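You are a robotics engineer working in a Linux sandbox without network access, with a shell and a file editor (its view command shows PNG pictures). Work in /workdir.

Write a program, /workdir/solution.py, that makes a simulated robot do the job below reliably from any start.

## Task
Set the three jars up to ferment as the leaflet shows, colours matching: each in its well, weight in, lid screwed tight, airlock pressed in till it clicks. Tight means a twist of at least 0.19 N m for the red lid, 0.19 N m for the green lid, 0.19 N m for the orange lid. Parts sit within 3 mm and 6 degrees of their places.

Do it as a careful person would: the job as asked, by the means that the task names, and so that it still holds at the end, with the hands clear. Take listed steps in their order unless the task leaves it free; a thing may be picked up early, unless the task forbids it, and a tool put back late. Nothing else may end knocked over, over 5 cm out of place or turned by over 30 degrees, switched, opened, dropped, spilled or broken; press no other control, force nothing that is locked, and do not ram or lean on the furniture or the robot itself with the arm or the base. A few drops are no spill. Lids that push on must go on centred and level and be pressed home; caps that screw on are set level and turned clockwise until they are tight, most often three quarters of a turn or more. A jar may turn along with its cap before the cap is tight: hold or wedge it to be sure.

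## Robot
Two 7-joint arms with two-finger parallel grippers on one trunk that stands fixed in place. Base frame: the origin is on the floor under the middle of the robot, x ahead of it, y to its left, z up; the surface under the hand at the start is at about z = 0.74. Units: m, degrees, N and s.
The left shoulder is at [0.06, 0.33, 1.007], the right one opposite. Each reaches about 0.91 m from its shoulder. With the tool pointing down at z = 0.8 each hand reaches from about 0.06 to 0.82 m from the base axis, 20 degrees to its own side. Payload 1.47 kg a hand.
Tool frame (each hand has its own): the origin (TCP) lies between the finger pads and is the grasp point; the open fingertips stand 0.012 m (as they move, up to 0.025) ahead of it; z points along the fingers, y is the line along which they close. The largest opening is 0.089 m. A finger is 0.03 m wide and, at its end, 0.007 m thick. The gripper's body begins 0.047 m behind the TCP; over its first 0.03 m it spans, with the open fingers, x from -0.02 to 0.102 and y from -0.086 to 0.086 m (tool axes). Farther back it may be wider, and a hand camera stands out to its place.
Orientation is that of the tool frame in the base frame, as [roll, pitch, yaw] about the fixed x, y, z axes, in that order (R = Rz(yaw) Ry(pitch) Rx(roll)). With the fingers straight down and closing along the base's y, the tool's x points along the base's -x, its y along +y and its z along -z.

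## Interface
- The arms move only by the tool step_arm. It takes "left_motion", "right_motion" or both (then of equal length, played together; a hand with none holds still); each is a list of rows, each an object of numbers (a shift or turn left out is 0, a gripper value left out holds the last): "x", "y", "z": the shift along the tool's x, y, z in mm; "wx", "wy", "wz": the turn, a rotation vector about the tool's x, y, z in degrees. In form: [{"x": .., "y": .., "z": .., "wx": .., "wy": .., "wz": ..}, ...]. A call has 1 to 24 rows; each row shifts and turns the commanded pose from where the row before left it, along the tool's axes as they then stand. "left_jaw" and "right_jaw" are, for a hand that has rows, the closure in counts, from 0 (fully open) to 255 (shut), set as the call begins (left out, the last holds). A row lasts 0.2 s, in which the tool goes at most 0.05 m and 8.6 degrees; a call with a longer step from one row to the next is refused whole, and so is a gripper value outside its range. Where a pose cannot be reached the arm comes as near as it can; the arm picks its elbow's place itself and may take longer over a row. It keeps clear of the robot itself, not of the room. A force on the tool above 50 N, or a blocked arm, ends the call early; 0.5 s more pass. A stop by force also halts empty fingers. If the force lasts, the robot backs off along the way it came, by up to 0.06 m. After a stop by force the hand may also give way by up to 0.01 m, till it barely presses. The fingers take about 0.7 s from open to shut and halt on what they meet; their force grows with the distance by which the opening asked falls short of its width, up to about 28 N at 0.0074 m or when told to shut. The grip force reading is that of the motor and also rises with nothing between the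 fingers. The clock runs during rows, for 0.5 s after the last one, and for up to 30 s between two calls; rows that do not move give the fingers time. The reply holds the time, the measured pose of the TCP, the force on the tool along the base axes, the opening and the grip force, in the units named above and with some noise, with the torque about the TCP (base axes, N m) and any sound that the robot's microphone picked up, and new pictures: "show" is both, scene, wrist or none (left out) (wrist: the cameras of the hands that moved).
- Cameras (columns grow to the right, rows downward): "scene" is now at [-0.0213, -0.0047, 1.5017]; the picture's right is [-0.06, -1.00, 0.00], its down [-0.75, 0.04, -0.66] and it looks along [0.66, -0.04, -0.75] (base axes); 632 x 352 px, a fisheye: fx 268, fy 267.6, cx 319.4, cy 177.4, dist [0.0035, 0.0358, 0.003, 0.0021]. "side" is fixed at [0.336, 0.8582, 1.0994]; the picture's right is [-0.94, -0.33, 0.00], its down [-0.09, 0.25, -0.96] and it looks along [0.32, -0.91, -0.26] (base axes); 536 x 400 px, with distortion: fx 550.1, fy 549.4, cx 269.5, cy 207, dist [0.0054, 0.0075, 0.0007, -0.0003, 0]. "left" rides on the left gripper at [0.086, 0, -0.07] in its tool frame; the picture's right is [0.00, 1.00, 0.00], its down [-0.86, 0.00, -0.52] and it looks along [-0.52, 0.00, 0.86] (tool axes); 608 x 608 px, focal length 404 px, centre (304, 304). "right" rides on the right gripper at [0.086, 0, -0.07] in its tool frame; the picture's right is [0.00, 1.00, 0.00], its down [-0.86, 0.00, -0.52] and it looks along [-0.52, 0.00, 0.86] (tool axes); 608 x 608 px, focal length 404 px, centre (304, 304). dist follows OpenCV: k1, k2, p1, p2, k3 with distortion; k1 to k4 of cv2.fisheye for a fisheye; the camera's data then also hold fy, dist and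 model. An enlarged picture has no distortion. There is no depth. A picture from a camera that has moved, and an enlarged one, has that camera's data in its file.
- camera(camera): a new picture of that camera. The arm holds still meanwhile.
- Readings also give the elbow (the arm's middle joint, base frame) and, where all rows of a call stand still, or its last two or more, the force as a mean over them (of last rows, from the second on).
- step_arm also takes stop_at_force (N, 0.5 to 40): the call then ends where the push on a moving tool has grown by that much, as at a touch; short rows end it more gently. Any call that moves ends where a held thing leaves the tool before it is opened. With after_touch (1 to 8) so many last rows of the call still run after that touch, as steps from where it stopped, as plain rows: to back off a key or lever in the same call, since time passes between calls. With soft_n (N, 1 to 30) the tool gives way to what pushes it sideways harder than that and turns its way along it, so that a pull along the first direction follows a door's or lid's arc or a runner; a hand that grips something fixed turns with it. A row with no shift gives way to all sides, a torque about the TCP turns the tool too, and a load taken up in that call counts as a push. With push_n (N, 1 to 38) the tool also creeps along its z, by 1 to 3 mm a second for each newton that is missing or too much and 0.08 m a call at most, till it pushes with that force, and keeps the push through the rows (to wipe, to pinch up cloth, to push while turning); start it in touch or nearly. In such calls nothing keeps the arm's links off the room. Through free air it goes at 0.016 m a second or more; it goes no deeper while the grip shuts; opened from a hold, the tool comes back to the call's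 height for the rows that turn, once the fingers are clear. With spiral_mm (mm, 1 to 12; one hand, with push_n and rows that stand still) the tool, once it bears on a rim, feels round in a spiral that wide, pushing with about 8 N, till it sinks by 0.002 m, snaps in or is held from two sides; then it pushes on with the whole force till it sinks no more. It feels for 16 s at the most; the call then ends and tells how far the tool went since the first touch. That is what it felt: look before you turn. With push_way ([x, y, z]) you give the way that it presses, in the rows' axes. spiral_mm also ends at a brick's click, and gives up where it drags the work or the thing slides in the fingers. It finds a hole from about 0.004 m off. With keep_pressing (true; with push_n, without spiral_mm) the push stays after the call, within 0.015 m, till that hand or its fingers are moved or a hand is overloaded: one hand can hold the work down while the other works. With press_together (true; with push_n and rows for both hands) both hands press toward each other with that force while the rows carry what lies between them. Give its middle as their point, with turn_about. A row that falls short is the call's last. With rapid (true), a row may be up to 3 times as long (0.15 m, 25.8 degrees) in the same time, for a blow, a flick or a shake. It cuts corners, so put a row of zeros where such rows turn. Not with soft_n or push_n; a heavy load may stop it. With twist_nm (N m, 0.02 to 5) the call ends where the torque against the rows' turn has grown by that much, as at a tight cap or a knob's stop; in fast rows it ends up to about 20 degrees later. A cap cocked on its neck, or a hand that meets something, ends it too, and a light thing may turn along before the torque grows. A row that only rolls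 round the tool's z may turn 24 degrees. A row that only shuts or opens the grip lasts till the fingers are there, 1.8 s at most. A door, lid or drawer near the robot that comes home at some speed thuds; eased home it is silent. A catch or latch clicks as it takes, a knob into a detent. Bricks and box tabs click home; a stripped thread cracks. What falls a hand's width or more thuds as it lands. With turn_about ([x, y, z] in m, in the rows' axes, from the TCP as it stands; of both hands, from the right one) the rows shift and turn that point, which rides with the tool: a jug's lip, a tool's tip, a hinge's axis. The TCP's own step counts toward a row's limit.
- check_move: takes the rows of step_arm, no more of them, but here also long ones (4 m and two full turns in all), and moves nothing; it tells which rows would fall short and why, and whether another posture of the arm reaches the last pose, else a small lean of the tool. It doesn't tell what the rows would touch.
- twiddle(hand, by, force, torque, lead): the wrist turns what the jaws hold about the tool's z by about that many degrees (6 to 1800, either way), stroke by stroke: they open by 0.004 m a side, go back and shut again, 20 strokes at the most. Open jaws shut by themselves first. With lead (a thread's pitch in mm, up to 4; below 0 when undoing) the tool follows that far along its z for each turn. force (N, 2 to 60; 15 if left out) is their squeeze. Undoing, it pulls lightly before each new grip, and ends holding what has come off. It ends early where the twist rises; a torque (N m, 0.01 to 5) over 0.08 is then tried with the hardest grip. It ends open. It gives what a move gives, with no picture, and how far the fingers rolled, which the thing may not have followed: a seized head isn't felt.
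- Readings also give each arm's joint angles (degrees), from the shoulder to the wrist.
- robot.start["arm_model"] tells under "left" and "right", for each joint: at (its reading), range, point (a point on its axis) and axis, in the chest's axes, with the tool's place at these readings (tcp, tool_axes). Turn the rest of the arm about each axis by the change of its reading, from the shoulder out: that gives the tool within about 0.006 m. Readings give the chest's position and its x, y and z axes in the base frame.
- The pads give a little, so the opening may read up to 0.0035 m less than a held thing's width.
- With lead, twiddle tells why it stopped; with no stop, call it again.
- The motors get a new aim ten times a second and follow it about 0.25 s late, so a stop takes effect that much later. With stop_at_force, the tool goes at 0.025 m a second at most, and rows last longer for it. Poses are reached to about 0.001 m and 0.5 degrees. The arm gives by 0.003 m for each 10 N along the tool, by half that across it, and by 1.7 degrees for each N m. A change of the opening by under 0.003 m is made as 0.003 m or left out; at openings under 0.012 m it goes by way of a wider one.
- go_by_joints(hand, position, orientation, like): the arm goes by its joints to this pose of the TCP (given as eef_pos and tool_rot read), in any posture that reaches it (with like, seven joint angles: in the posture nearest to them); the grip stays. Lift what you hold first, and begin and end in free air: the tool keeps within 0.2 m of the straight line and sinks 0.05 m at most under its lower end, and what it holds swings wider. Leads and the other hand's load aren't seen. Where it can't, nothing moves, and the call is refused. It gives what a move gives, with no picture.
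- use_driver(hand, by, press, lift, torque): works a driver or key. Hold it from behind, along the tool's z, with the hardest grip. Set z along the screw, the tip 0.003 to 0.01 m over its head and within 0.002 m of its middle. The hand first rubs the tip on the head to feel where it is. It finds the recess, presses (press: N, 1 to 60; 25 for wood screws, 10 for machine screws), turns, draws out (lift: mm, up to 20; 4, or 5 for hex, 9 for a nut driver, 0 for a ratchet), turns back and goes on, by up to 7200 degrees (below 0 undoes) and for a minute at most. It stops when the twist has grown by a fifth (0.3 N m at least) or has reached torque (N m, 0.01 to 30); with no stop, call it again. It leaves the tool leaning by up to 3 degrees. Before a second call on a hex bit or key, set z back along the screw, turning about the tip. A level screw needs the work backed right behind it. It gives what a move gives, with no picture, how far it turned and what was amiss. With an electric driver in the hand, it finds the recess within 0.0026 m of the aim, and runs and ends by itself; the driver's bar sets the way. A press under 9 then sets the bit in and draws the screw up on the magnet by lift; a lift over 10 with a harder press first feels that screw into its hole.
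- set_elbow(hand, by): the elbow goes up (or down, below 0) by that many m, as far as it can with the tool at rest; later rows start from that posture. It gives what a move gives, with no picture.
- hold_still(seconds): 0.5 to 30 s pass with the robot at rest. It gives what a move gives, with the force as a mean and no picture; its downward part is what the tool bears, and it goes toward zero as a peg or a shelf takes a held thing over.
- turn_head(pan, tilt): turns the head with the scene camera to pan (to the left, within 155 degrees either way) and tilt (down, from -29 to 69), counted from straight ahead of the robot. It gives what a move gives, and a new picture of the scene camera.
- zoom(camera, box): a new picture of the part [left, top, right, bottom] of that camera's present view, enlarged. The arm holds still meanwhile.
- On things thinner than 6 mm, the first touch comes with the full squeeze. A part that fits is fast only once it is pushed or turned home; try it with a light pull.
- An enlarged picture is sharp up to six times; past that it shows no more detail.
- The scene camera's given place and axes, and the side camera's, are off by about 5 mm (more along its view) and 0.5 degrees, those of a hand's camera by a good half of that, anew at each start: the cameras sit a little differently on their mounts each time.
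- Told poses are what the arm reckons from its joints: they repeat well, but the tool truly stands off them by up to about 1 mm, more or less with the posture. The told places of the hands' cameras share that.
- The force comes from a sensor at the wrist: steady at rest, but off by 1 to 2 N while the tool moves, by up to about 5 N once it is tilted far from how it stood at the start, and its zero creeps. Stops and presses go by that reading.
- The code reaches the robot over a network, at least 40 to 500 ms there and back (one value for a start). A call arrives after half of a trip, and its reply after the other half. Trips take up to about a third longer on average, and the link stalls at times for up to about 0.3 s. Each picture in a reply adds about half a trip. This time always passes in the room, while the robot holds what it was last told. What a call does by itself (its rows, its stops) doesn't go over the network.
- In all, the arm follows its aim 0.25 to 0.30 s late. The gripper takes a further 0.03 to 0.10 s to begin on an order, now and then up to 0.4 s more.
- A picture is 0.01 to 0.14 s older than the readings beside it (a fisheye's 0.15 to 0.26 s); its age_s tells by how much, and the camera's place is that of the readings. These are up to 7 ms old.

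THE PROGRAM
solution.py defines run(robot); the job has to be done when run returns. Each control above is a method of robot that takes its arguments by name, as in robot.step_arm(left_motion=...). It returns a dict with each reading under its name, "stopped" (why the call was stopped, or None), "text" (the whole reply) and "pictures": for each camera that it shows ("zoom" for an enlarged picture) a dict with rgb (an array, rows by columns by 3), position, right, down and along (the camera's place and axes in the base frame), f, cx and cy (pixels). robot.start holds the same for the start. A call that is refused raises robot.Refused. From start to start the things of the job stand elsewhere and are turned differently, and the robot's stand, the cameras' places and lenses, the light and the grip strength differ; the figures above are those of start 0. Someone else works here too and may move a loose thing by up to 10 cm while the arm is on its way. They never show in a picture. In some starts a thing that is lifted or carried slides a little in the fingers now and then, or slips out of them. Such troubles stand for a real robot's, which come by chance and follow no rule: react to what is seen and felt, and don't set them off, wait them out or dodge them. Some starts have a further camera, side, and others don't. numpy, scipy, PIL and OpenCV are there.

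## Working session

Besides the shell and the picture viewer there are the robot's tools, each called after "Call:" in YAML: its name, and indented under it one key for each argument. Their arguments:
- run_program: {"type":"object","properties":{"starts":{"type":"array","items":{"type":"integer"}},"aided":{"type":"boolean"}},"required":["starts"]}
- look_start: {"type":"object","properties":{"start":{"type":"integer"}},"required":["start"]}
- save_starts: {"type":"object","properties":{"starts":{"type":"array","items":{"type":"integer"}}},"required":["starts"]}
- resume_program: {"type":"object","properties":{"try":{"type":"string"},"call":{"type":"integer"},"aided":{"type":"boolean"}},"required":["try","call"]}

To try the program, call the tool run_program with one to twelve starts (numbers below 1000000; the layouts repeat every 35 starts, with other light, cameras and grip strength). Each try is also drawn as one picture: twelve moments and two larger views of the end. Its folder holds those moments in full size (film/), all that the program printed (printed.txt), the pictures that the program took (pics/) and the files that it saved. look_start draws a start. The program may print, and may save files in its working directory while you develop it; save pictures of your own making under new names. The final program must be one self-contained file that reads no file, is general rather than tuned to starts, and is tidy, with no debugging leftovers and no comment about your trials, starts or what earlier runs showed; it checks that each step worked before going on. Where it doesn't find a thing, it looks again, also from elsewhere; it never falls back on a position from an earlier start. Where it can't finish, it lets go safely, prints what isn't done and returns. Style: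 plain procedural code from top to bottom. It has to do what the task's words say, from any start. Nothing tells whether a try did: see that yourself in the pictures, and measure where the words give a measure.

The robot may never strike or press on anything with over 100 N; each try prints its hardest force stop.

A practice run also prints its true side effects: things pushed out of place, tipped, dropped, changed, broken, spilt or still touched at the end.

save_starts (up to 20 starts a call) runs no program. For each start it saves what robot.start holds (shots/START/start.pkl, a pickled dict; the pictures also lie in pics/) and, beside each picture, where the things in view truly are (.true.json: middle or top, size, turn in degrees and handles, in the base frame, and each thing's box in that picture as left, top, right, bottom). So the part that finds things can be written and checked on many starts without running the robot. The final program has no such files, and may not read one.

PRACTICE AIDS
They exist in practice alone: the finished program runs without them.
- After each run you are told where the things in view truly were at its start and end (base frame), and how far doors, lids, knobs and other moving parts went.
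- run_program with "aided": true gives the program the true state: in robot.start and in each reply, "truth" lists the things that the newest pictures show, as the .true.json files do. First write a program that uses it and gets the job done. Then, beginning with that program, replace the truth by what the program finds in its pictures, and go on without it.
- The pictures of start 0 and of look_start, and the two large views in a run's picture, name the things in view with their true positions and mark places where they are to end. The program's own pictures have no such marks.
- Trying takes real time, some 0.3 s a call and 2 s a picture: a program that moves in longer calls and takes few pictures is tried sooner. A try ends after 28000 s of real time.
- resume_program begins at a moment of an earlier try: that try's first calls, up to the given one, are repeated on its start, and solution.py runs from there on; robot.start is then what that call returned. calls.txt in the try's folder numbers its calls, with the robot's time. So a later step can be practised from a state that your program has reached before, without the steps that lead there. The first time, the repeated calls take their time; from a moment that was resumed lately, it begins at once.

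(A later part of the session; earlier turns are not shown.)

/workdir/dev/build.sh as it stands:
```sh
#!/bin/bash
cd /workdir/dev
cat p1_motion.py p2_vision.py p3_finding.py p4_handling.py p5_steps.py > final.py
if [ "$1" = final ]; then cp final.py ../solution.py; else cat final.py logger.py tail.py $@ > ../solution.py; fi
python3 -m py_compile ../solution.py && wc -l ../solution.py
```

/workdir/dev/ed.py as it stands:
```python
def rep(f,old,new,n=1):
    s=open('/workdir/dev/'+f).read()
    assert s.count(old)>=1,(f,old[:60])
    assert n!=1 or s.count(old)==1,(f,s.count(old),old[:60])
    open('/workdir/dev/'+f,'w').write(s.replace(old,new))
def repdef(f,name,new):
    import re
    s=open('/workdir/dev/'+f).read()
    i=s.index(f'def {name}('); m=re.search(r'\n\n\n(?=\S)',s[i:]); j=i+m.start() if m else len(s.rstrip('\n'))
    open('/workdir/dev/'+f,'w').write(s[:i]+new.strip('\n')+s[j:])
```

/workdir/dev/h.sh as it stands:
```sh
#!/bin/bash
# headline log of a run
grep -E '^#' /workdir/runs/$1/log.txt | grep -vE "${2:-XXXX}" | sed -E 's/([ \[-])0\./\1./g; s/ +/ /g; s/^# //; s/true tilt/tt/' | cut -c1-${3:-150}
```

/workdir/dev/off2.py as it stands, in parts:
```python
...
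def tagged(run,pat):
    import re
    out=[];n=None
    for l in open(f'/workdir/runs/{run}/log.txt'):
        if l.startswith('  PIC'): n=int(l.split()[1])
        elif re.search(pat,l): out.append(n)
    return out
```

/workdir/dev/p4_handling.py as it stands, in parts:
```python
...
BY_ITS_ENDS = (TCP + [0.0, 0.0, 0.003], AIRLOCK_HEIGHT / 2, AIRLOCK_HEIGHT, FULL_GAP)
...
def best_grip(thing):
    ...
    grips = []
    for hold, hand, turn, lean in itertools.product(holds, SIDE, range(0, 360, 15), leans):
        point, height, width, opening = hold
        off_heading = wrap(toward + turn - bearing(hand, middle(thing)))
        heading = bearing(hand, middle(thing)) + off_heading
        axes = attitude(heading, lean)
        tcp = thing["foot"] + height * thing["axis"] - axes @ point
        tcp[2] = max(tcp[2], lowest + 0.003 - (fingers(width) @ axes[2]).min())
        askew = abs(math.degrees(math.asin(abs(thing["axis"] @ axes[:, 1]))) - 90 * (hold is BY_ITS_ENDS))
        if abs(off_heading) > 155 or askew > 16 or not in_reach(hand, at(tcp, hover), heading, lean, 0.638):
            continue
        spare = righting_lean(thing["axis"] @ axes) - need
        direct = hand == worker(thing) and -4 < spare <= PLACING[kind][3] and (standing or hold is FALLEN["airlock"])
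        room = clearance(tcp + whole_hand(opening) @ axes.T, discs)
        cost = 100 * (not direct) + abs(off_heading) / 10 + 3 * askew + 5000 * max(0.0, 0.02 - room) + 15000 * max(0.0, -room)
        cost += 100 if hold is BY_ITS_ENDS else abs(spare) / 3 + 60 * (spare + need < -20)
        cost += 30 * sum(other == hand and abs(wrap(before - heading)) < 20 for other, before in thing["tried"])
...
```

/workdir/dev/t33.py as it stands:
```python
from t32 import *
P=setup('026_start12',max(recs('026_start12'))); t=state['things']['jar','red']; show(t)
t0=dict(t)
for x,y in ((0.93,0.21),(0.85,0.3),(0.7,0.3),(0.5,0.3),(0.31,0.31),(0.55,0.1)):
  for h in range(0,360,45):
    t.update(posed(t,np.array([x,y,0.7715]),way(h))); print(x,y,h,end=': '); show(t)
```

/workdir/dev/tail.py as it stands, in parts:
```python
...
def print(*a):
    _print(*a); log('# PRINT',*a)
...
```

```bash
cd /workdir/dev; python3 - <<'E'
from ed import *
rep('p4_handling.py','''abs(math.degrees(math.asin(abs(thing["axis"] @ axes[:, 1]))) - 90 * (hold is BY_ITS_ENDS))''','''abs(math.degrees(math.asin(min(1.0, abs(thing["axis"] @ axes[:, 1])))) - 90 * (hold is BY_ITS_ENDS))''')
E
python3 t33.py; cat mkres.py; cat adopt.py; cat e13.py
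```

```text
left off -8 lean 60.0 w 0.0625 cost 148 False room 0.0677 [0.9382 0.2117 0.773 ] 0.0s
0.93 0.21 0: none
0.93 0.21 45: none
0.93 0.21 90: none
0.93 0.21 135: left off -23 lean 60.0 w 0.0625 cost 222 False room 0.0623 [0.913  0.227  0.7715] 0.0s
0.93 0.21 180: left off 8 lean 60.0 w 0.0625 cost 176 False room 0.0452 [0.906  0.21   0.7715] 0.0s
0.93 0.21 225: none
0.93 0.21 270: none
0.93 0.21 315: none
0.85 0.3 0: left off 2 lean 30.0 w 0.0625 cost 135 False room 0.0918 [0.874  0.3    0.7715] 0.0s
0.85 0.3 45: left off 46 lean 50.0 w 0.0625 cost 146 False room 0.0585 [0.867  0.317  0.7715] 0.0s
0.85 0.3 90: none
0.85 0.3 135: left off 151 lean -20.0 w 0.0625 cost 179 False room 0.0659 [0.833  0.317  0.7715] 0.0s
0.85 0.3 180: left off 2 lean 60.0 w 0.0625 cost 175 False room 0.0244 [0.826  0.3    0.7715] 0.0s
0.85 0.3 225: left off 48 lean 60.0 w 0.0625 cost 180 False room 0.0316 [0.833  0.283  0.7715] 0.0s
0.85 0.3 270: none
0.85 0.3 315: left off -42 lean 40.0 w 0.0625 cost 143 False room 0.0688 [0.867  0.283  0.7715] 0.0s
0.7 0.3 0: left off 3 lean 10.0 w 0.0625 cost 148 False room 0.0161 [0.724  0.3    0.7715] 0.0s
0.7 0.3 45: left off 46 lean -10.0 w 0.0625 cost 126 False room 0.0482 [0.717  0.317  0.7715] 0.0s
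0.7 0.3 90: left off 91 lean -20.0 w 0.0625 cost 128 False room 0.0457 [0.7    0.324  0.7715] 0.0s
0.7 0.3 135: left off 136 lean -20.0 w 0.0625 cost 155 False room 0.0153 [0.683  0.317  0.7715] 0.0s
0.7 0.3 180: left off 3 lean 0.0 w 0.0625 cost 253 False room 0.0084 [0.676  0.3    0.7715] 0.0s
0.7 0.3 225: left off -131 lean 20.0 w 0.0625 cost 168 False room 0.0153 [0.683  0.283  0.7715] 0.0s
0.7 0.3 270: left off -85 lean 30.0 w 0.0625 cost 157 False room 0.0174 [0.7    0.276  0.7715] 0.0s
0.7 0.3 315: left off -41 lean 0.0 w 0.0625 cost 186 False room 0.0086 [0.717  0.283  0.7715] 0.0s
0.5 0.3 0: left off 4 lean 0.0 w 0.0625 cost 189 False room 0.0073 [0.524  0.3    0.7715] 0.0s
0.5 0.3 45: left off 47 lean -20.0 w 0.0625 cost 123 False room 0.0294 [0.517  0.317  0.7715] 0.0s
0.5 0.3 90: left off 91 lean -20.0 w 0.0625 cost 128 False room 0.0611 [0.5    0.324  0.7715] 0.0s
0.5 0.3 135: left off 137 lean -20.0 w 0.0625 cost 132 False room 0.0302 [0.483  0.317  0.7715] 0.0s
0.5 0.3 180: left off 4 lean 40.0 w 0.0625 cost 232 False room 0.0099 [0.476  0.3    0.7715] 0.0s
0.5 0.3 225: left off -129 lean 30.0 w 0.0625 cost 215 False room 0.0066 [0.483  0.283  0.7715] 0.0s
0.5 0.3 270: left off -83 lean -20.0 w 0.0625 cost 127 False room 0.0300 [0.5    0.276  0.7715] 0.0s
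0.5 0.3 315: left off -39 lean -20.0 w 0.0625 cost 203 False room 0.0040 [0.517  0.283  0.7715] 0.0s
0.31 0.31 0: left off 4 lean -20.0 w 0.0625 cost 119 False room 0.0522 [0.334  0.31   0.7715] 0.0s
0.31 0.31 45: left off 46 lean -20.0 w 0.0625 cost 123 False room 0.0827 [0.327  0.327  0.7715] 0.0s
0.31 0.31 90: left off 89 lean -20.0 w 0.0625 cost 128 False room 0.1202 [0.31   0.334  0.7715] 0.0s
0.31 0.31 135: left off 136 lean -20.0 w 0.0625 cost 132 False room 0.1742 [0.293  0.327  0.7715] 0.0s
0.31 0.31 180: right off 109 lean -20.0 w 0.0625 cost 129 False room 0.1770 [0.286  0.31   0.7715] 0.0s
0.31 0.31 225: left off -126 lean -20.0 w 0.0625 cost 131 False room 0.1243 [0.293  0.293  0.7715] 0.0s
0.31 0.31 270: left off -80 lean -20.0 w 0.0625 cost 127 False room 0.0849 [0.31   0.286  0.7715] 0.0s
0.31 0.31 315: left off -37 lean -20.0 w 0.0625 cost 122 False room 0.0564 [0.327  0.293  0.7715] 0.1s
0.55 0.1 0: left off 24 lean -10.0 w 0.0625 cost 124 False room 0.0321 [0.574  0.1    0.7715] 0.0s
0.55 0.1 45: left off 53 lean -20.0 w 0.0625 cost 172 False room 0.0193 [0.567  0.117  0.7715] 0.0s
0.55 0.1 90: right off 47 lean 0.0 w 0.0625 cost 196 False room 0.0067 [0.55   0.124  0.7715] 0.0s
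0.55 0.1 135: right off 92 lean 10.0 w 0.0625 cost 209 False room 0.0057 [0.533  0.117  0.7715] 0.0s
0.55 0.1 180: right off 137 lean -20.0 w 0.0625 cost 132 False room 0.0208 [0.526  0.1    0.7715] 0.0s
0.55 0.1 225: left off -107 lean -10.0 w 0.0625 cost 199 False room 0.0068 [0.533  0.083  0.7715] 0.0s
0.55 0.1 270: left off -63 lean -20.0 w 0.0625 cost 208 False room 0.0033 [0.55   0.076  0.7715] 0.1s
0.55 0.1 315: left off -19 lean -20.0 w 0.0625 cost 166 False room 0.0109 [0.567  0.083  0.7715] 0.0s
# mkres.py RUN PICCALL [stop-after kind] -> res.py : restores the program's knowledge at that picture
import sys,pickle,base64
run,n=sys.argv[1],int(sys.argv[2])
P=pickle.load(open(f'/workdir/runs/{run}/pics.pkl','rb')); p=[q for q in P if q['n']<=n][-1]
S=dict(things=p['things'],wells=p['wells'],mount={q['hand']:q['mount'] for q in P if q['n']<=n},table={q['hand']:q['table'] for q in P})
S['mount']={q['hand']:q['mount'] for q in P}
S['fixtures']=p.get('fixtures') or [(t['foot'][0],t['foot'][1],0.045,0.768) for t in P[9]['things'].values() if t['kind']=='airlock']
if 'top' in p: S['top']=p['top']
open('res.py','w').write(f'''
import base64
def restore(robot,hand):
    adopt(robot,hand); state.update(pickle.loads(base64.b64decode("{base64.b64encode(pickle.dumps(S)).decode()}")))
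def go_on(*names):
    for kind,colours,is_done,work,_ in STEPS:
        for c in colours:
            t=state['things'][kind,c]
            if not t['placed'] and (not names or f'{{c}} {{kind}}' in names): complete(t,is_done,work)
''')

def adopt(robot,hand):
    state.update(robot=robot, reading=robot.start, hand=hand, held=None, clicks=0, top=RIM + 0.008, table={}, fixtures=[],things={},wells={})
    state["head shift"], state["mount"] = np.zeros(3), {h: np.zeros(6) for h in SIDE}
    for h in SIDE:
        p,a=measured(h); r=reading(h,'tool_rot')
        state[h]=dict(position=p,axes=attitude(r[2],-r[1]),heading=r[2],lean=-r[1])
def _run(robot):
    restore(robot,'left')
    log('# joints',reading('left','joint angles'))
    state['right'].update(position=parking('right')); withdraw(); withdraw()
    log('# joints',reading('left','joint angles'))
    go_on('red weight')
```

```bash
cd /workdir/dev; python3 reg.py 1 021 026 015 2>&1 | tail -25; ./build.sh drops.py
```

```text
NO weight in green     x1.0 n 48 score 0.01 med 0.00 sup 0.00 med 0.00 026_start53:69
NO weight in orange    x1.0 n 46 score 0.00 med 0.00 sup 0.00 med 0.00 026_start35:169
NO weight in red       x1.0 n 52 score 0.00 med 0.00 sup 0.00 med 0.00 021_start36:94
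airlock in green       x1.0 n 15 score 1.00 med 1.00 sup 0.00 med 0.00 015_start10:580
airlock in orange      x1.0 n 14 score 0.72 med 1.00 sup 0.00 med 0.00 021_start39:587
airlock in red         x1.0 n 21 score 1.00 med 1.00 sup 0.00 med 0.00 015_start10:509
lid on green           x1.0 n 35 score 0.79 med 0.86 sup 0.83 med 1.00 015_start17:369
lid on orange          x1.0 n 24 score 0.76 med 0.84 sup 0.86 med 1.00 021_start39:409
lid on red             x1.0 n 31 score 0.81 med 0.86 sup 0.88 med 1.00 021_start36:451
loose airlock green    x1.0 n 13 score 0.68 med 0.82 sup 1.00 med 1.00 021_start42:441
loose airlock orange   x1.0 n 11 score 0.50 med 0.72 sup 0.91 med 0.97 015_start17:602
loose airlock red      x1.0 n 13 score 0.64 med 0.76 sup 0.98 med 1.00 021_start42:404
loose jar green        x1.0 n 26 score 0.61 med 0.77 sup 0.42 med 0.56 015_start9:64
loose jar orange       x1.0 n 25 score 0.62 med 0.79 sup 0.39 med 0.66 015_start9:40
loose jar red          x1.0 n 25 score 0.61 med 0.76 sup 0.49 med 0.72 026_start35:99
loose lid green        x1.0 n 21 score 0.81 med 0.91 sup 0.84 med 0.86 026_start50:455
loose lid orange       x1.0 n 14 score 0.74 med 0.84 sup 0.76 med 0.86 021_start39:341
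loose lid red          x1.0 n 21 score 0.80 med 0.89 sup 0.84 med 0.86 026_start50:388
loose weight           x1.0 n 92 score 0.84 med 0.89 sup 0.91 med 1.00 021_start36:159
mouth green            x1.0 n 91 score 0.61 med 0.68 sup 0.61 med 0.99 026_start77:182
mouth orange           x1.0 n 97 score 0.53 med 0.59 sup 0.96 med 1.00 026_start77:47
mouth red              x1.0 n 98 score 0.63 med 0.69 sup 0.97 med 1.00 026_start43:207
weight in green        x1.0 n 43 score 0.90 med 0.94 sup 0.90 med 0.97 015_start5:154
weight in orange       x1.0 n 51 score 0.93 med 0.95 sup 0.93 med 0.99 015_start5:212
weight in red          x1.0 n 46 score 0.91 med 0.95 sup 0.91 med 1.00 026_start77:251
1438 ../solution.py
```

Call:
run_program:
  starts: [48,49,50,53,89,35,40,43,12,77]
  aided: true

```text
start 48: the program ran to its end; ended at 1200 s after 716 calls; force stops 0; side effects: none; picture: runs/027_start48/film.png
truly, at the start (base frame, m): jar board middle [0.698, -0.043, 0.754], turned -87.0 degrees; beet jar middle [0.85, 0.201, 0.794], turned -87.0 degrees; glass weight middle [0.591, 0.315, 0.751], turned -92.0 degrees; bean jar middle [0.666, 0.41, 0.794], turned -122.0 degrees; glass weight middle [0.663, 0.224, 0.751], turned -117.0 degrees; carrot jar middle [0.751, 0.198, 0.794], turned -84.0 degrees; glass weight middle [0.525, 0.172, 0.751], turned -100.0 degrees; red lid middle [0.564, -0.423, 0.75], turned -98.0 degrees; red airlock middle [0.716, -0.398, 0.793], turned -104.0 degrees; green lid middle [0.489, -0.292, 0.75], turned -68.0 degrees; green airlock middle [0.7, -0.466, 0.793], turned -104.0 degrees; orange lid middle [0.575, -0.195, 0.75], turned -114.0 degrees; orange airlock middle [0.733, -0.33, 0.793], turned -104.0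 degrees
truly, at the end (base frame, m): jar board middle [0.699, -0.043, 0.754], turned -87.0 degrees; beet jar middle [0.694, 0.063, 0.802], turned -99.0 degrees; glass weight middle [0.694, 0.063, 0.829], turned -119.0 degrees; bean jar middle [0.699, -0.043, 0.802], turned -173.0 degrees; glass weight middle [0.698, -0.043, 0.829], turned -158.0 degrees; carrot jar middle [0.704, -0.147, 0.802], turned -116.0 degrees; glass weight middle [0.704, -0.147, 0.829], turned -140.0 degrees; red lid middle [0.694, 0.063, 0.854], turned -103.0 degrees; red airlock middle [0.694, 0.063, 0.89], turned -116.0 degrees; green lid middle [0.699, -0.043, 0.854], turned -90.0 degrees; green airlock middle [0.699, -0.043, 0.89], turned 144.0 degrees; orange lid middle [0.704, -0.147, 0.854], turned -141.0 degrees; orange airlock middle [0.778, -0.196, 0.756], turned -22.0 degrees; airlock stand middle [0.716, -0.398, 0.754], turned -104.0 degrees
The orange weight: it slipped out of the fingers.
The red lid: it slipped out of the fingers.
The green airlock: it slipped out of the fingers.
The orange airlock: it slipped out of the fingers.
The orange airlock: the fingers met something.
The orange airlock: the fingers met something.
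The orange airlock: something is in the hand's way.
The orange airlock: the fingers met something.
The orange airlock: something is in the hand's way.
The orange airlock: the fingers met something.
The orange airlock: something is in the hand's way.
Stopping: the orange airlock could not be placed.
Not done: the orange airlock is not pressed in.
calls 716 t 1200.4 real 1379 cpu 51

start 49: the program ran to its end; ended at 1348 s after 665 calls; force stops 0; side effects: none; picture: runs/027_start49/film.png
truly, at the start (base frame, m): jar board middle [0.705, -0.047, 0.754], turned -87.0 degrees; beet jar middle [0.82, 0.27, 0.794], turned -88.0 degrees; glass weight middle [0.706, 0.366, 0.751], turned -117.0 degrees; bean jar middle [0.817, 0.402, 0.794], turned -80.0 degrees; glass weight middle [0.603, 0.279, 0.751], turned -64.0 degrees; carrot jar middle [0.7, 0.229, 0.794], turned -123.0 degrees; glass weight middle [0.507, 0.117, 0.751], turned -88.0 degrees; red lid middle [0.448, -0.343, 0.75], turned -69.0 degrees; red airlock middle [0.725, -0.341, 0.793], turned -83.0 degrees; green lid middle [0.578, -0.346, 0.75], turned -126.0 degrees; green airlock middle [0.733, -0.411, 0.793], turned -83.0 degrees; orange lid middle [0.55, -0.195, 0.75], turned -98.0 degrees; orange airlock middle [0.717, -0.272, 0.793], turned -83.0 degrees; airlock stand middle [0.725, -0.341, 0.754], turned -83.0 degrees
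truly, at the end (base frame, m): jar board middle [0.706, -0.047, 0.754], turned -87.0 degrees; beet jar middle [0.7, 0.059, 0.802], turned -120.0 degrees; glass weight middle [0.7, 0.059, 0.829], turned -110.0 degrees; bean jar middle [0.705, -0.047, 0.802], turned -122.0 degrees; glass weight middle [0.705, -0.046, 0.829], turned -129.0 degrees; carrot jar middle [0.712, -0.15, 0.802], turned -148.0 degrees; glass weight middle [0.712, -0.151, 0.829], turned -123.0 degrees; red lid middle [0.7, 0.059, 0.854], turned -106.0 degrees; red airlock middle [0.7, 0.059, 0.89], turned 49.0 degrees; green lid middle [0.705, -0.047, 0.854], turned -153.0 degrees; green airlock middle [0.705, -0.047, 0.89], turned -59.0 degrees; orange lid middle [0.712, -0.15, 0.854], turned -95.0 degrees; orange airlock middle [0.712, -0.15, 0.89], turned -121.0 degrees
The red weight: it slipped out of the fingers.
The red weight: it is no longer there.
The orange lid: it slipped out of the fingers.
The red airlock: it slipped out of the fingers.
The orange airlock: it slipped out of the fingers.
All three jars are set up.
calls 665 t 1347.7 real 1513 cpu 44

start 50: the program ran to its end; ended at 1160 s after 667 calls; force stops 0; side effects: none; picture: runs/027_start50/film.png
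truly, at the start (base frame, m): jar board middle [0.721, -0.048, 0.754], turned -90.0 degrees; beet jar middle [0.846, 0.23, 0.794], turned -86.0 degrees; glass weight middle [0.503, 0.299, 0.751], turned -84.0 degrees; bean jar middle [0.695, 0.322, 0.794], turned -63.0 degrees; glass weight middle [0.481, 0.183, 0.751], turned -116.0 degrees; carrot jar middle [0.724, 0.187, 0.794], turned -117.0 degrees; glass weight middle [0.613, 0.057, 0.751], turned -108.0 degrees; red lid middle [0.457, -0.339, 0.75], turned -63.0 degrees; red airlock middle [0.741, -0.402, 0.793], turned -99.0 degrees; green lid middle [0.64, -0.374, 0.75], turned -62.0 degrees; green airlock middle [0.73, -0.471, 0.793], turned -99.0 degrees; orange lid middle [0.557, -0.268, 0.75], turned -99.0 degrees; orange airlock middle [0.752, -0.333, 0.793], turned -99.0 degrees
truly, at the end (base frame, m): jar board middle [0.722, -0.048, 0.754], turned -90.0 degrees; beet jar middle [0.72, 0.058, 0.802], turned -128.0 degrees; glass weight middle [0.721, 0.058, 0.829], turned -125.0 degrees; bean jar middle [0.721, -0.047, 0.802], turned -103.0 degrees; glass weight middle [0.724, -0.152, 0.829], turned -143.0 degrees; carrot jar middle [0.723, -0.152, 0.802], turned -159.0 degrees; glass weight middle [0.721, -0.047, 0.829], turned -140.0 degrees; red lid middle [0.72, 0.058, 0.854], turned -91.0 degrees; red airlock middle [0.72, 0.058, 0.89], turned -84.0 degrees; green lid middle [0.721, -0.047, 0.854], turned -88.0 degrees; green airlock middle [0.721, -0.047, 0.89], turned -167.0 degrees; orange lid middle [0.723, -0.152, 0.854], turned -131.0 degrees; orange airlock middle [0.723, -0.152, 0.89], turned -85.0 degrees
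The orange weight: it slipped out of the fingers.
The orange weight: the right arm did not get through: out of reach.
The orange weight: the right arm did not get through: out of reach.
The orange weight: the right arm did not get through: out of reach.
The orange weight: it slipped out of the fingers.
The green lid: it slipped out of the fingers.
The green lid: it slipped out of the fingers.
The red airlock: it slipped out of the fingers.
The green airlock: it slipped out of the fingers.
All three jars are set up.
calls 667 t 1159.5 real 1354 cpu 44

start 53: the program ran to its end; ended at 1218 s after 683 calls; force stops 0; side effects: none; picture: runs/027_start53/film.png
truly, at the start (base frame, m): jar board middle [0.695, -0.047, 0.754], turned -87.0 degrees; beet jar middle [0.825, 0.282, 0.794], turned -43.0 degrees; glass weight middle [0.445, 0.209, 0.751], turned -103.0 degrees; bean jar middle [0.675, 0.307, 0.794], turned -111.0 degrees; glass weight middle [0.521, 0.255, 0.751], turned -101.0 degrees; carrot jar middle [0.651, 0.205, 0.794], turned -97.0 degrees; glass weight middle [0.582, 0.092, 0.751], turned -75.0 degrees; red lid middle [0.613, -0.483, 0.75], turned -70.0 degrees; red airlock middle [0.725, -0.382, 0.793], turned -100.0 degrees; green lid middle [0.52, -0.345, 0.75], turned -70.0 degrees; green airlock middle [0.712, -0.451, 0.793], turned -100.0 degrees; orange lid middle [0.481, -0.147, 0.75], turned -113.0 degrees; orange airlock middle [0.737, -0.313, 0.793], turned -100.0 degrees; airlock stand middle [0.725, -0.382, 0.754], turned -100.0 degrees
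truly, at the end (base frame, m): jar board middle [0.695, -0.046, 0.754], turned -87.0 degrees; beet jar middle [0.691, 0.059, 0.802], turned -81.0 degrees; glass weight middle [0.7, -0.151, 0.829], turned -148.0 degrees; bean jar middle [0.695, -0.045, 0.802], turned -149.0 degrees; glass weight middle [0.691, 0.059, 0.829], turned -120.0 degrees; carrot jar middle [0.701, -0.152, 0.802], turned -148.0 degrees; glass weight middle [0.696, -0.044, 0.829], turned -121.0 degrees; red lid middle [0.691, 0.059, 0.854], turned -80.0 degrees; red airlock middle [0.691, 0.059, 0.89], turned -128.0 degrees; green lid middle [0.695, -0.045, 0.854], turned -57.0 degrees; green airlock middle [0.695, -0.045, 0.89], turned 133.0 degrees; orange lid middle [0.701, -0.152, 0.854], turned -170.0 degrees; orange airlock middle [0.701, -0.152, 0.89], turned -134.0 degrees; airlock stand middle [0.725, -0.382, 0.754], turned -100.0 degrees
The orange jar: it slipped out of the fingers.
The red weight: it slipped out of the fingers.
The green weight: the fingers did not close on it.
The green lid: it slipped out of the fingers.
The green airlock: it slipped out of the fingers.
The orange airlock: it slipped out of the fingers.
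All three jars are set up.
calls 683 t 1218.2 real 1437 cpu 52

start 89: the program ran to its end; ended at 1304 s after 780 calls; force stops 0; side effects: none; picture: runs/027_start89/film.png
truly, at the start (base frame, m): jar board middle [0.71, -0.042, 0.754], turned -95.0 degrees; beet jar middle [0.801, 0.32, 0.794], turned -90.0 degrees; glass weight middle [0.523, 0.316, 0.751], turned -59.0 degrees; bean jar middle [0.631, 0.394, 0.794], turned -85.0 degrees; glass weight middle [0.463, 0.106, 0.751], turned -112.0 degrees; carrot jar middle [0.705, 0.197, 0.794], turned -92.0 degrees; glass weight middle [0.474, 0.025, 0.751], turned -60.0 degrees; red lid middle [0.599, -0.426, 0.75], turned -111.0 degrees; red airlock middle [0.714, -0.36, 0.793], turned -97.0 degrees; green lid middle [0.528, -0.24, 0.75], turned -121.0 degrees; green airlock middle [0.706, -0.429, 0.793], turned -97.0 degrees; orange lid middle [0.617, -0.267, 0.75], turned -90.0 degrees; orange airlock middle [0.722, -0.29, 0.793], turned -97.0 degrees
truly, at the end (base frame, m): jar board middle [0.71, -0.042, 0.754], turned -95.0 degrees; beet jar middle [0.72, 0.064, 0.802], turned -118.0 degrees; glass weight middle [0.719, 0.064, 0.829], turned -98.0 degrees; bean jar middle [0.711, -0.042, 0.802], turned -141.0 degrees; glass weight middle [0.713, -0.044, 0.829], turned -152.0 degrees; carrot jar middle [0.7, -0.146, 0.802], turned -118.0 degrees; glass weight middle [0.701, -0.145, 0.829], turned -93.0 degrees; red lid middle [0.72, 0.064, 0.854], turned 43.0 degrees; red airlock middle [0.72, 0.064, 0.89], turned -129.0 degrees; green lid middle [0.711, -0.042, 0.854], turned -175.0 degrees; green airlock middle [0.711, -0.042, 0.89], turned -57.0 degrees; orange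 lid middle [0.7, -0.146, 0.854], turned -146.0 degrees; orange airlock middle [0.7, -0.146, 0.89], turned -37.0 degrees
The green jar: it slipped out of the fingers.
The red weight: it slipped out of the fingers.
The red lid: it slipped out of the fingers.
The red lid: there is no good grip on it.
The red lid: it is no longer there.
The orange airlock: it slipped out of the fingers.
All three jars are set up.
calls 780 t 1304.4 real 1511 cpu 59

start 35: the program ran to its end; ended at 1191 s after 648 calls; force stops 0; side effects: none; picture: runs/027_start35/film.png
truly, at the start (base frame, m): jar board middle [0.707, -0.058, 0.754], turned -89.0 degrees; beet jar middle [0.832, 0.262, 0.794], turned -63.0 degrees; glass weight middle [0.442, 0.254, 0.751], turned -113.0 degrees; bean jar middle [0.73, 0.337, 0.794], turned -79.0 degrees; glass weight middle [0.607, 0.23, 0.751], turned -97.0 degrees; carrot jar middle [0.687, 0.216, 0.794], turned -112.0 degrees; glass weight middle [0.607, 0.058, 0.751], turned -79.0 degrees; red lid middle [0.565, -0.458, 0.75], turned -86.0 degrees; red airlock middle [0.758, -0.377, 0.793], turned -107.0 degrees; green lid middle [0.577, -0.336, 0.75], turned -72.0 degrees; green airlock middle [0.737, -0.443, 0.793], turned -107.0 degrees; orange lid middle [0.564, -0.219, 0.75], turned -87.0 degrees; orange airlock middle [0.779, -0.31, 0.793], turned -107.0 degrees
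truly, at the end (base frame, m): jar board middle [0.708, -0.057, 0.754], turned -89.0 degrees; beet jar middle [0.706, 0.049, 0.802], turned -92.0 degrees; glass weight middle [0.707, -0.056, 0.829], turned -152.0 degrees; bean jar middle [0.707, -0.057, 0.802], turned -112.0 degrees; glass weight middle [0.705, 0.047, 0.829], turned -113.0 degrees; carrot jar middle [0.71, -0.162, 0.802], turned -145.0 degrees; glass weight middle [0.709, -0.162, 0.829], turned 106.0 degrees; red lid middle [0.706, 0.049, 0.854], turned -85.0 degrees; red airlock middle [0.706, 0.049, 0.89], turned -122.0 degrees; green lid middle [0.707, -0.057, 0.854], turned -51.0 degrees; green airlock middle [0.707, -0.057, 0.89], turned 51.0 degrees; orange lid middle [0.71, -0.162, 0.854], turned -132.0 degrees; orange airlock middle [0.71, -0.162, 0.89], turned -34.0 degrees
The red weight: it slipped out of the fingers.
The green lid: it slipped out of the fingers.
The green airlock: it slipped out of the fingers.
The orange airlock: it slipped out of the fingers.
All three jars are set up.
calls 648 t 1191.2 real 1369 cpu 46

start 40: the program ran to its end; ended at 1268 s after 744 calls; force stops 0; side effects: none; picture: runs/027_start40/film.png
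truly, at the start (base frame, m): jar board middle [0.685, -0.05, 0.754], turned -90.0 degrees; beet jar middle [0.866, 0.218, 0.794], turned -49.0 degrees; glass weight middle [0.617, 0.293, 0.751], turned -126.0 degrees; bean jar middle [0.714, 0.328, 0.794], turned -86.0 degrees; glass weight middle [0.487, 0.106, 0.751], turned -115.0 degrees; carrot jar middle [0.676, 0.186, 0.794], turned -93.0 degrees; glass weight middle [0.562, 0.088, 0.751], turned -120.0 degrees; red lid middle [0.593, -0.463, 0.75], turned -108.0 degrees; red airlock middle [0.756, -0.336, 0.793], turned -90.0 degrees; green lid middle [0.539, -0.335, 0.75], turned -77.0 degrees; green airlock middle [0.757, -0.406, 0.793], turned -90.0 degrees; orange lid middle [0.667, -0.298, 0.75], turned -102.0 degrees; orange airlock middle [0.756, -0.266, 0.793], turned -90.0 degrees
truly, at the end (base frame, m): jar board middle [0.686, -0.049, 0.754], turned -90.0 degrees; beet jar middle [0.685, 0.056, 0.802], turned -75.0 degrees; glass weight middle [0.685, 0.056, 0.829], turned -173.0 degrees; bean jar middle [0.686, -0.048, 0.802], turned -123.0 degrees; glass weight middle [0.686, -0.153, 0.829], turned -159.0 degrees; carrot jar middle [0.686, -0.153, 0.802], turned -133.0 degrees; glass weight middle [0.687, -0.047, 0.829], turned -149.0 degrees; red lid middle [0.685, 0.056, 0.854], turned -119.0 degrees; red airlock middle [0.685, 0.056, 0.89], turned 2.0 degrees; green lid middle [0.686, -0.048, 0.854], turned -97.0 degrees; green airlock middle [0.686, -0.048, 0.89], turned -56.0 degrees; orange lid middle [0.686, -0.153, 0.854], turned 11.0 degrees; orange airlock middle [0.686, -0.153, 0.89], turned -59.0 degrees
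The orange jar: it is nowhere to be seen.
The red weight: it slipped out of the fingers.
The green weight: it is no longer there.
The green weight: it slipped out of the fingers.
The green weight: the fingers did not close on it.
The green weight: it does not go into its place.
The red lid: it slipped out of the fingers.
The green airlock: it slipped out of the fingers.
All three jars are set up.
calls 744 t 1268.2 real 1437 cpu 58

start 43: the program ran to its end; ended at 1117 s after 692 calls; force stops 0; side effects: none; picture: runs/027_start43/film.png
truly, at the start (base frame, m): jar board middle [0.701, -0.048, 0.754], turned -89.0 degrees; beet jar middle [0.817, 0.167, 0.794], turned -74.0 degrees; glass weight middle [0.467, 0.237, 0.751], turned -91.0 degrees; bean jar middle [0.831, 0.31, 0.794], turned -57.0 degrees; glass weight middle [0.539, 0.262, 0.751], turned -72.0 degrees; carrot jar middle [0.673, 0.223, 0.794], turned -98.0 degrees; glass weight middle [0.589, 0.184, 0.751], turned -58.0 degrees; red lid middle [0.455, -0.345, 0.75], turned -128.0 degrees; red airlock middle [0.694, -0.401, 0.793], turned -100.0 degrees; green lid middle [0.556, -0.377, 0.75], turned -77.0 degrees; green airlock middle [0.682, -0.47, 0.793], turned -100.0 degrees; orange lid middle [0.597, -0.135, 0.75], turned -118.0 degrees; orange airlock middle [0.707, -0.332, 0.793], turned -100.0 degrees
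truly, at the end (base frame, m): jar board middle [0.703, -0.047, 0.754], turned -89.0 degrees; beet jar middle [0.701, 0.059, 0.802], turned -91.0 degrees; glass weight middle [0.707, -0.154, 0.829], turned -148.0 degrees; bean jar middle [0.702, -0.046, 0.802], turned -96.0 degrees; glass weight middle [0.702, 0.059, 0.829], turned -92.0 degrees; carrot jar middle [0.706, -0.152, 0.802], turned -130.0 degrees; glass weight middle [0.701, -0.045, 0.829], turned -98.0 degrees; red lid middle [0.701, 0.059, 0.854], turned -145.0 degrees; red airlock middle [0.701, 0.059, 0.89], turned -113.0 degrees; green lid middle [0.702, -0.046, 0.854], turned 103.0 degrees; green airlock middle [0.702, -0.046, 0.89], turned -76.0 degrees; orange lid middle [0.706, -0.152, 0.854], turned 38.0 degrees; orange airlock middle [0.706, -0.152, 0.89], turned -85.0 degrees; airlock stand middle [0.694, -0.401, 0.754], turned -100.0 degrees
The red weight: it slipped out of the fingers.
The green lid: it slipped out of the fingers.
The green airlock: it slipped out of the fingers.
All three jars are set up.
calls 692 t 1116.8 real 1337 cpu 42

start 12: the program ran to its end; ended at 1378 s after 783 calls; force stops 0; side effects: none; picture: runs/027_start12/film.png
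truly, at the start (base frame, m): jar board middle [0.685, -0.05, 0.754], turned -90.0 degrees; beet jar middle [0.876, 0.27, 0.794], turned -47.0 degrees; glass weight middle [0.675, 0.242, 0.751], turned -74.0 degrees; bean jar middle [0.637, 0.409, 0.794], turned -114.0 degrees; glass weight middle [0.501, 0.239, 0.751], turned -85.0 degrees; carrot jar middle [0.827, 0.108, 0.794], turned -68.0 degrees; glass weight middle [0.503, 0.097, 0.751], turned -80.0 degrees; red lid middle [0.645, -0.493, 0.75], turned -92.0 degrees; red airlock middle [0.74, -0.364, 0.793], turned -80.0 degrees; green lid middle [0.607, -0.379, 0.75], turned -53.0 degrees; green airlock middle [0.752, -0.433, 0.793], turned -80.0 degrees; orange lid middle [0.521, -0.201, 0.75], turned -65.0 degrees; orange airlock middle [0.728, -0.295, 0.793], turned -80.0 degrees
truly, at the end (base frame, m): jar board middle [0.686, -0.049, 0.754], turned -90.0 degrees; beet jar middle [0.687, 0.057, 0.802], turned -93.0 degrees; glass weight middle [0.687, 0.057, 0.829], turned -94.0 degrees; bean jar middle [0.687, -0.049, 0.802], turned -164.0 degrees; glass weight middle [0.688, -0.048, 0.829], turned -112.0 degrees; carrot jar middle [0.686, -0.155, 0.802], turned -107.0 degrees; glass weight middle [0.685, -0.157, 0.829], turned -126.0 degrees; red lid middle [0.687, 0.057, 0.854], turned -123.0 degrees; red airlock middle [0.687, 0.057, 0.89], turned -3.0 degrees; green lid middle [0.687, -0.049, 0.854], turned -40.0 degrees; green airlock middle [0.687, -0.049, 0.89], turned -41.0 degrees; orange lid middle [0.686, -0.155, 0.854], turned -122.0 degrees; orange airlock middle [0.686, -0.155, 0.89], turned 92.0 degrees
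The red jar: it slipped out of the fingers.
The red jar: the fingers met something.
The red weight: it slipped out of the fingers.
The green weight: it slipped out of the fingers.
The red lid: it slipped out of the fingers.
The orange airlock: it slipped out of the fingers.
All three jars are set up.
calls 783 t 1377.5 real 1547 cpu 51

start 77: the program ran to its end; ended at 1182 s after 654 calls; force stops 0; side effects: none; picture: runs/027_start77/film.png
truly, at the start (base frame, m): jar board middle [0.685, -0.05, 0.754], turned -90.0 degrees; beet jar middle [0.854, 0.179, 0.794], turned -82.0 degrees; glass weight middle [0.543, 0.327, 0.751], turned -86.0 degrees; bean jar middle [0.789, 0.372, 0.794], turned -88.0 degrees; glass weight middle [0.49, 0.206, 0.751], turned -54.0 degrees; carrot jar middle [0.66, 0.201, 0.794], turned -82.0 degrees; glass weight middle [0.554, 0.015, 0.751], turned -50.0 degrees; red lid middle [0.562, -0.454, 0.75], turned -98.0 degrees; red airlock middle [0.727, -0.398, 0.793], turned -95.0 degrees; green lid middle [0.549, -0.354, 0.75], turned -67.0 degrees; green airlock middle [0.721, -0.468, 0.793], turned -95.0 degrees; orange lid middle [0.51, -0.226, 0.75], turned -111.0 degrees; orange airlock middle [0.734, -0.329, 0.793], turned -95.0 degrees; airlock stand middle [0.727, -0.398, 0.754], turned -95.0 degrees
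truly, at the end (base frame, m): jar board middle [0.686, -0.049, 0.754], turned -90.0 degrees; beet jar middle [0.687, 0.056, 0.802], turned -87.0 degrees; glass weight middle [0.687, 0.056, 0.829], turned -105.0 degrees; bean jar middle [0.685, -0.049, 0.802], turned -132.0 degrees; glass weight middle [0.687, -0.049, 0.829], turned -141.0 degrees; carrot jar middle [0.686, -0.154, 0.802], turned -125.0 degrees; glass weight middle [0.687, -0.153, 0.829], turned -117.0 degrees; red lid middle [0.687, 0.056, 0.854], turned -80.0 degrees; red airlock middle [0.687, 0.056, 0.89], turned -124.0 degrees; green lid middle [0.685, -0.049, 0.854], turned -96.0 degrees; green airlock middle [0.685, -0.049, 0.89], turned -55.0 degrees; orange lid middle [0.686, -0.154, 0.854], turned -177.0 degrees; orange airlock middle [0.746, -0.251, 0.756], turned 66.0 degrees; airlock stand middle [0.728, -0.399, 0.754], turned -95.0 degrees
The green weight: it slipped out of the fingers.
The red lid: it slipped out of the fingers.
The orange airlock: it slipped out of the fingers.
The orange airlock: the fingers met something.
The orange airlock: the fingers met something.
The orange airlock: the fingers met something.
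The orange airlock: the fingers met something.
The orange airlock: the fingers met something.
The orange airlock: the fingers met something.
The orange airlock: the fingers met something.
Stopping: the orange airlock could not be placed.
Not done: the orange airlock is not pressed in.
calls 654 t 1182.3 real 1318 cpu 44
```

```bash
cd /workdir/dev; ./h.sh 027_start48 'survey|inspect|mount|RECOVER|^# study' | tail -32; echo; ./h.sh 027_start77 'survey|inspect|mount|RECOVER|^# study' | tail -32
```

```text
PRINT The orange airlock: it slipped out of the fingers.
LOOK airlock_is_home False orange
locate right True orange airlock [ .7616 -.2345 .7483] tilt 86.2 sc .54 sup .92 err [ 1. -.9 -4.9] tt 88 z .731
grip orange airlock right off 54 lean 50 cost 458 RELAY
PRINT The orange airlock: the fingers met something.
LOOK airlock_is_home False orange
locate right True orange airlock [ .761 -.235 .7452] tilt 86.1 sc .55 sup .87 err [ .4 -1.4 -8. ] tt 88 z .731
grip orange airlock right off 54 lean 50 cost 494 RELAY
PRINT The orange airlock: the fingers met something.
LOOK airlock_is_home False orange
locate right True orange airlock [ .7622 -.2356 .7468] tilt 86.3 sc .55 sup .94 err [ 1.2 -1.8 -6.5] tt 88 z .731
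grip orange airlock right off -20 lean 30 cost 502 RELAY
PRINT The orange airlock: something is in the hand's way.
LOOK airlock_is_home False orange
locate right True orange airlock [ .7621 -.2353 .7474] tilt 86.4 sc .56 sup .92 err [ 1.1 -1.5 -6. ] tt 88 z .731
grip orange airlock right off 54 lean 50 cost 514 RELAY
PRINT The orange airlock: the fingers met something.
LOOK airlock_is_home False orange
locate right True orange airlock [ .7615 -.2353 .7466] tilt 86.3 sc .53 sup .87 err [ .8 -1.7 -6.8] tt 88 z .731
grip orange airlock right off -20 lean 30 cost 531 RELAY
PRINT The orange airlock: something is in the hand's way.
LOOK airlock_is_home False orange
locate right True orange airlock [ .7617 -.2352 .7459] tilt 86.2 sc .57 sup .94 err [ .9 -1.5 -7.4] tt 88 z .731
grip orange airlock right off 54 lean 50 cost 542 RELAY
PRINT The orange airlock: the fingers met something.
LOOK airlock_is_home False orange
locate right True orange airlock [ .7621 -.235 .7482] tilt 86.3 sc .57 sup .94 err [ 1.3 -1.4 -5.1] tt 88 z .731
grip orange airlock right off -35 lean 40 cost 566 RELAY
PRINT The orange airlock: something is in the hand's way.
LOOK airlock_is_home False orange
PRINT Stopping: the orange airlock could not be placed.
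PRINT Not done: the orange airlock is not pressed in.

PRINT The orange airlock: it slipped out of the fingers.
LOOK airlock_is_home False orange
locate right True orange airlock [ .7853 -.263 .7529] tilt 88.0 sc .56 sup .63 err [ .3 2.1 -1.7] tt 88 z .734
grip orange airlock right off 153 lean -20 cost 185 direct
PRINT The orange airlock: the fingers met something.
LOOK airlock_is_home False orange
locate right True orange airlock [ .7839 -.2681 .7555] tilt 88.4 sc .60 sup .69 err [-. -.3 .7] tt 88 z .734
grip orange airlock right off 149 lean -20 cost 172 direct
PRINT The orange airlock: the fingers met something.
LOOK airlock_is_home False orange
locate right True orange airlock [ .7848 -.2667 .7567] tilt 88.6 sc .59 sup .74 err [.6 .6 1.7] tt 88 z .734
grip orange airlock right off 150 lean -20 cost 190 direct
PRINT The orange airlock: the fingers met something.
LOOK airlock_is_home False orange
locate right True orange airlock [ .7845 -.2673 .7564] tilt 87.5 sc .57 sup .65 err [ .4 -.1 2.2] tt 88 z .734
grip orange airlock right off 150 lean -20 cost 226 direct
PRINT The orange airlock: the fingers met something.
LOOK airlock_is_home False orange
locate right True orange airlock [ .7844 -.2667 .7546] tilt 88.3 sc .58 sup .76 err [ .2 .6 -.2] tt 88 z .734
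grip orange airlock right off 150 lean -20 cost 280 direct
PRINT The orange airlock: the fingers met something.
LOOK airlock_is_home False orange
locate right True orange airlock [ .7842 -.2677 .756 ] tilt 88.2 sc .59 sup .66 err [ .1 -.2 1.3] tt 88 z .734
grip orange airlock right off 150 lean -20 cost 291 direct
PRINT The orange airlock: the fingers met something.
LOOK airlock_is_home False orange
locate right True orange airlock [ .7845 -.2669 .7558] tilt 88.0 sc .59 sup .69 err [.3 .3 1.3] tt 88 z .734
grip orange airlock right off 61 lean 60 cost 295 RELAY
PRINT The orange airlock: the fingers met something.
LOOK airlock_is_home False orange
PRINT Stopping: the orange airlock could not be placed.
PRINT Not done: the orange airlock is not pressed in.
```

```bash
cd /workdir/dev; cat t30.py; python3 - <<'E'
from off2 import *
for r in ('027_start48','027_start77'): print(tagged(r,'locate.*orange airlock'), tagged(r,'orange airlock: (the fingers|something)'))
E
```

```text
from off2 import *
ims=[]
for a in sys.argv[1:]:
    run,n=a.split(':'); ims.append(cv2.convertScaleAbs(pic(run,int(n))['rgb'],alpha=1.2))
sheet(ims,min(3,len(ims)),440,sys.argv[1:])
[604, 625, 640, 655, 667, 682, 694, 709] [628, 643, 655, 670, 682, 697, 709]
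[533, 554, 569, 584, 599, 614, 629, 644] [557, 572, 587, 602, 617, 632, 647]
```

```bash
cd /workdir/dev; python3 t30.py 027_start48:625 027_start48:628 027_start48:643 027_start77:554 027_start77:557 027_start77:647; grep -A8 'PIC 557' ../runs/027_start77/log.txt | cut -c1-260;  grep -A8 'PIC 628' ../runs/027_start48/log.txt | cut -c1-260
```

```text
  PIC 557 right
558 981.0 r 0.7348 -0.2455 0.8126 | -180.0 20.1 159.9 F 1.5 1.5 0.2 T -0.21 0.21 -0.09 g 0.0501 q 2 40 8 91 -27 33 -131
559 982.9 r 0.7354 -0.245 0.7948 | 179.8 20.3 159.9 F 0.4 0.9 1.2 T -0.17 0.16 -0.06 g 0.0497 q 2 42 7 91 -28 30 -130 stopped in row 6 (right hand): the force on the tool changed by as much as was asked; 
# PRINT The orange airlock: the fingers met something.
# RECOVER
560 984.1 r 0.7354 -0.2449 0.7948 | -180.0 19.8 159.9 F 1.2 1.3 0.1 T -0.17 0.18 -0.07 g 0.0501 q 2 42 7 91 -27 31 -130
561 986.8 r 0.7356 -0.2453 0.9807 | 179.9 19.8 160.0 F 1.1 1.4 -0.1 T -0.21 0.14 -0.09 g 0.0501 q 0 29 13 81 -20 54 -139
562 991.9 r 0.619 -0.1726 0.9823 | 179.9 -12.0 15.4 F 1.0 0.9 0.0 T -0.13 0.15 -0.01 g 0.0501 q 16 11 -1 103 0 52 0
  PIC 563 right
  PIC 628 right
629 1049.8 r 0.7848 -0.1832 0.8097 | 179.9 -49.9 65.3 F -0.8 -0.7 0.4 T 0.02 -0.07 -0.03 g 0.0495 q -32 70 54 77 -2 30 -76
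630 1051.7 r 0.7871 -0.1831 0.7902 | 179.9 -50.0 65.2 F 1.7 -0.2 0.4 T 0.0 -0.11 -0.07 g 0.0493 q -31 72 53 76 -2 29 -77 stopped in row 7 (right hand): the force on the tool changed by as much as was asked; 
# PRINT The orange airlock: the fingers met something.
# RECOVER
631 1053.0 r 0.7863 -0.1825 0.79 | 179.8 -50.0 65.3 F 2.0 -0.1 0.8 T 0.0 -0.11 -0.08 g 0.0493 q -31 72 53 76 -3 29 -77
632 1055.6 r 0.7848 -0.1835 0.9814 | 179.9 -49.9 65.2 F -0.4 -0.6 0.1 T 0.03 -0.05 0.0 g 0.0495 q -33 54 58 74 0 43 -66
633 1058.0 r 0.6385 -0.1668 0.9825 | -179.9 -12.3 15.8 F -1.2 -0.4 0.0 T 0.05 -0.18 0.02 g 0.0495 q -12 18 32 98 -11 54 7
  PIC 634 right
```

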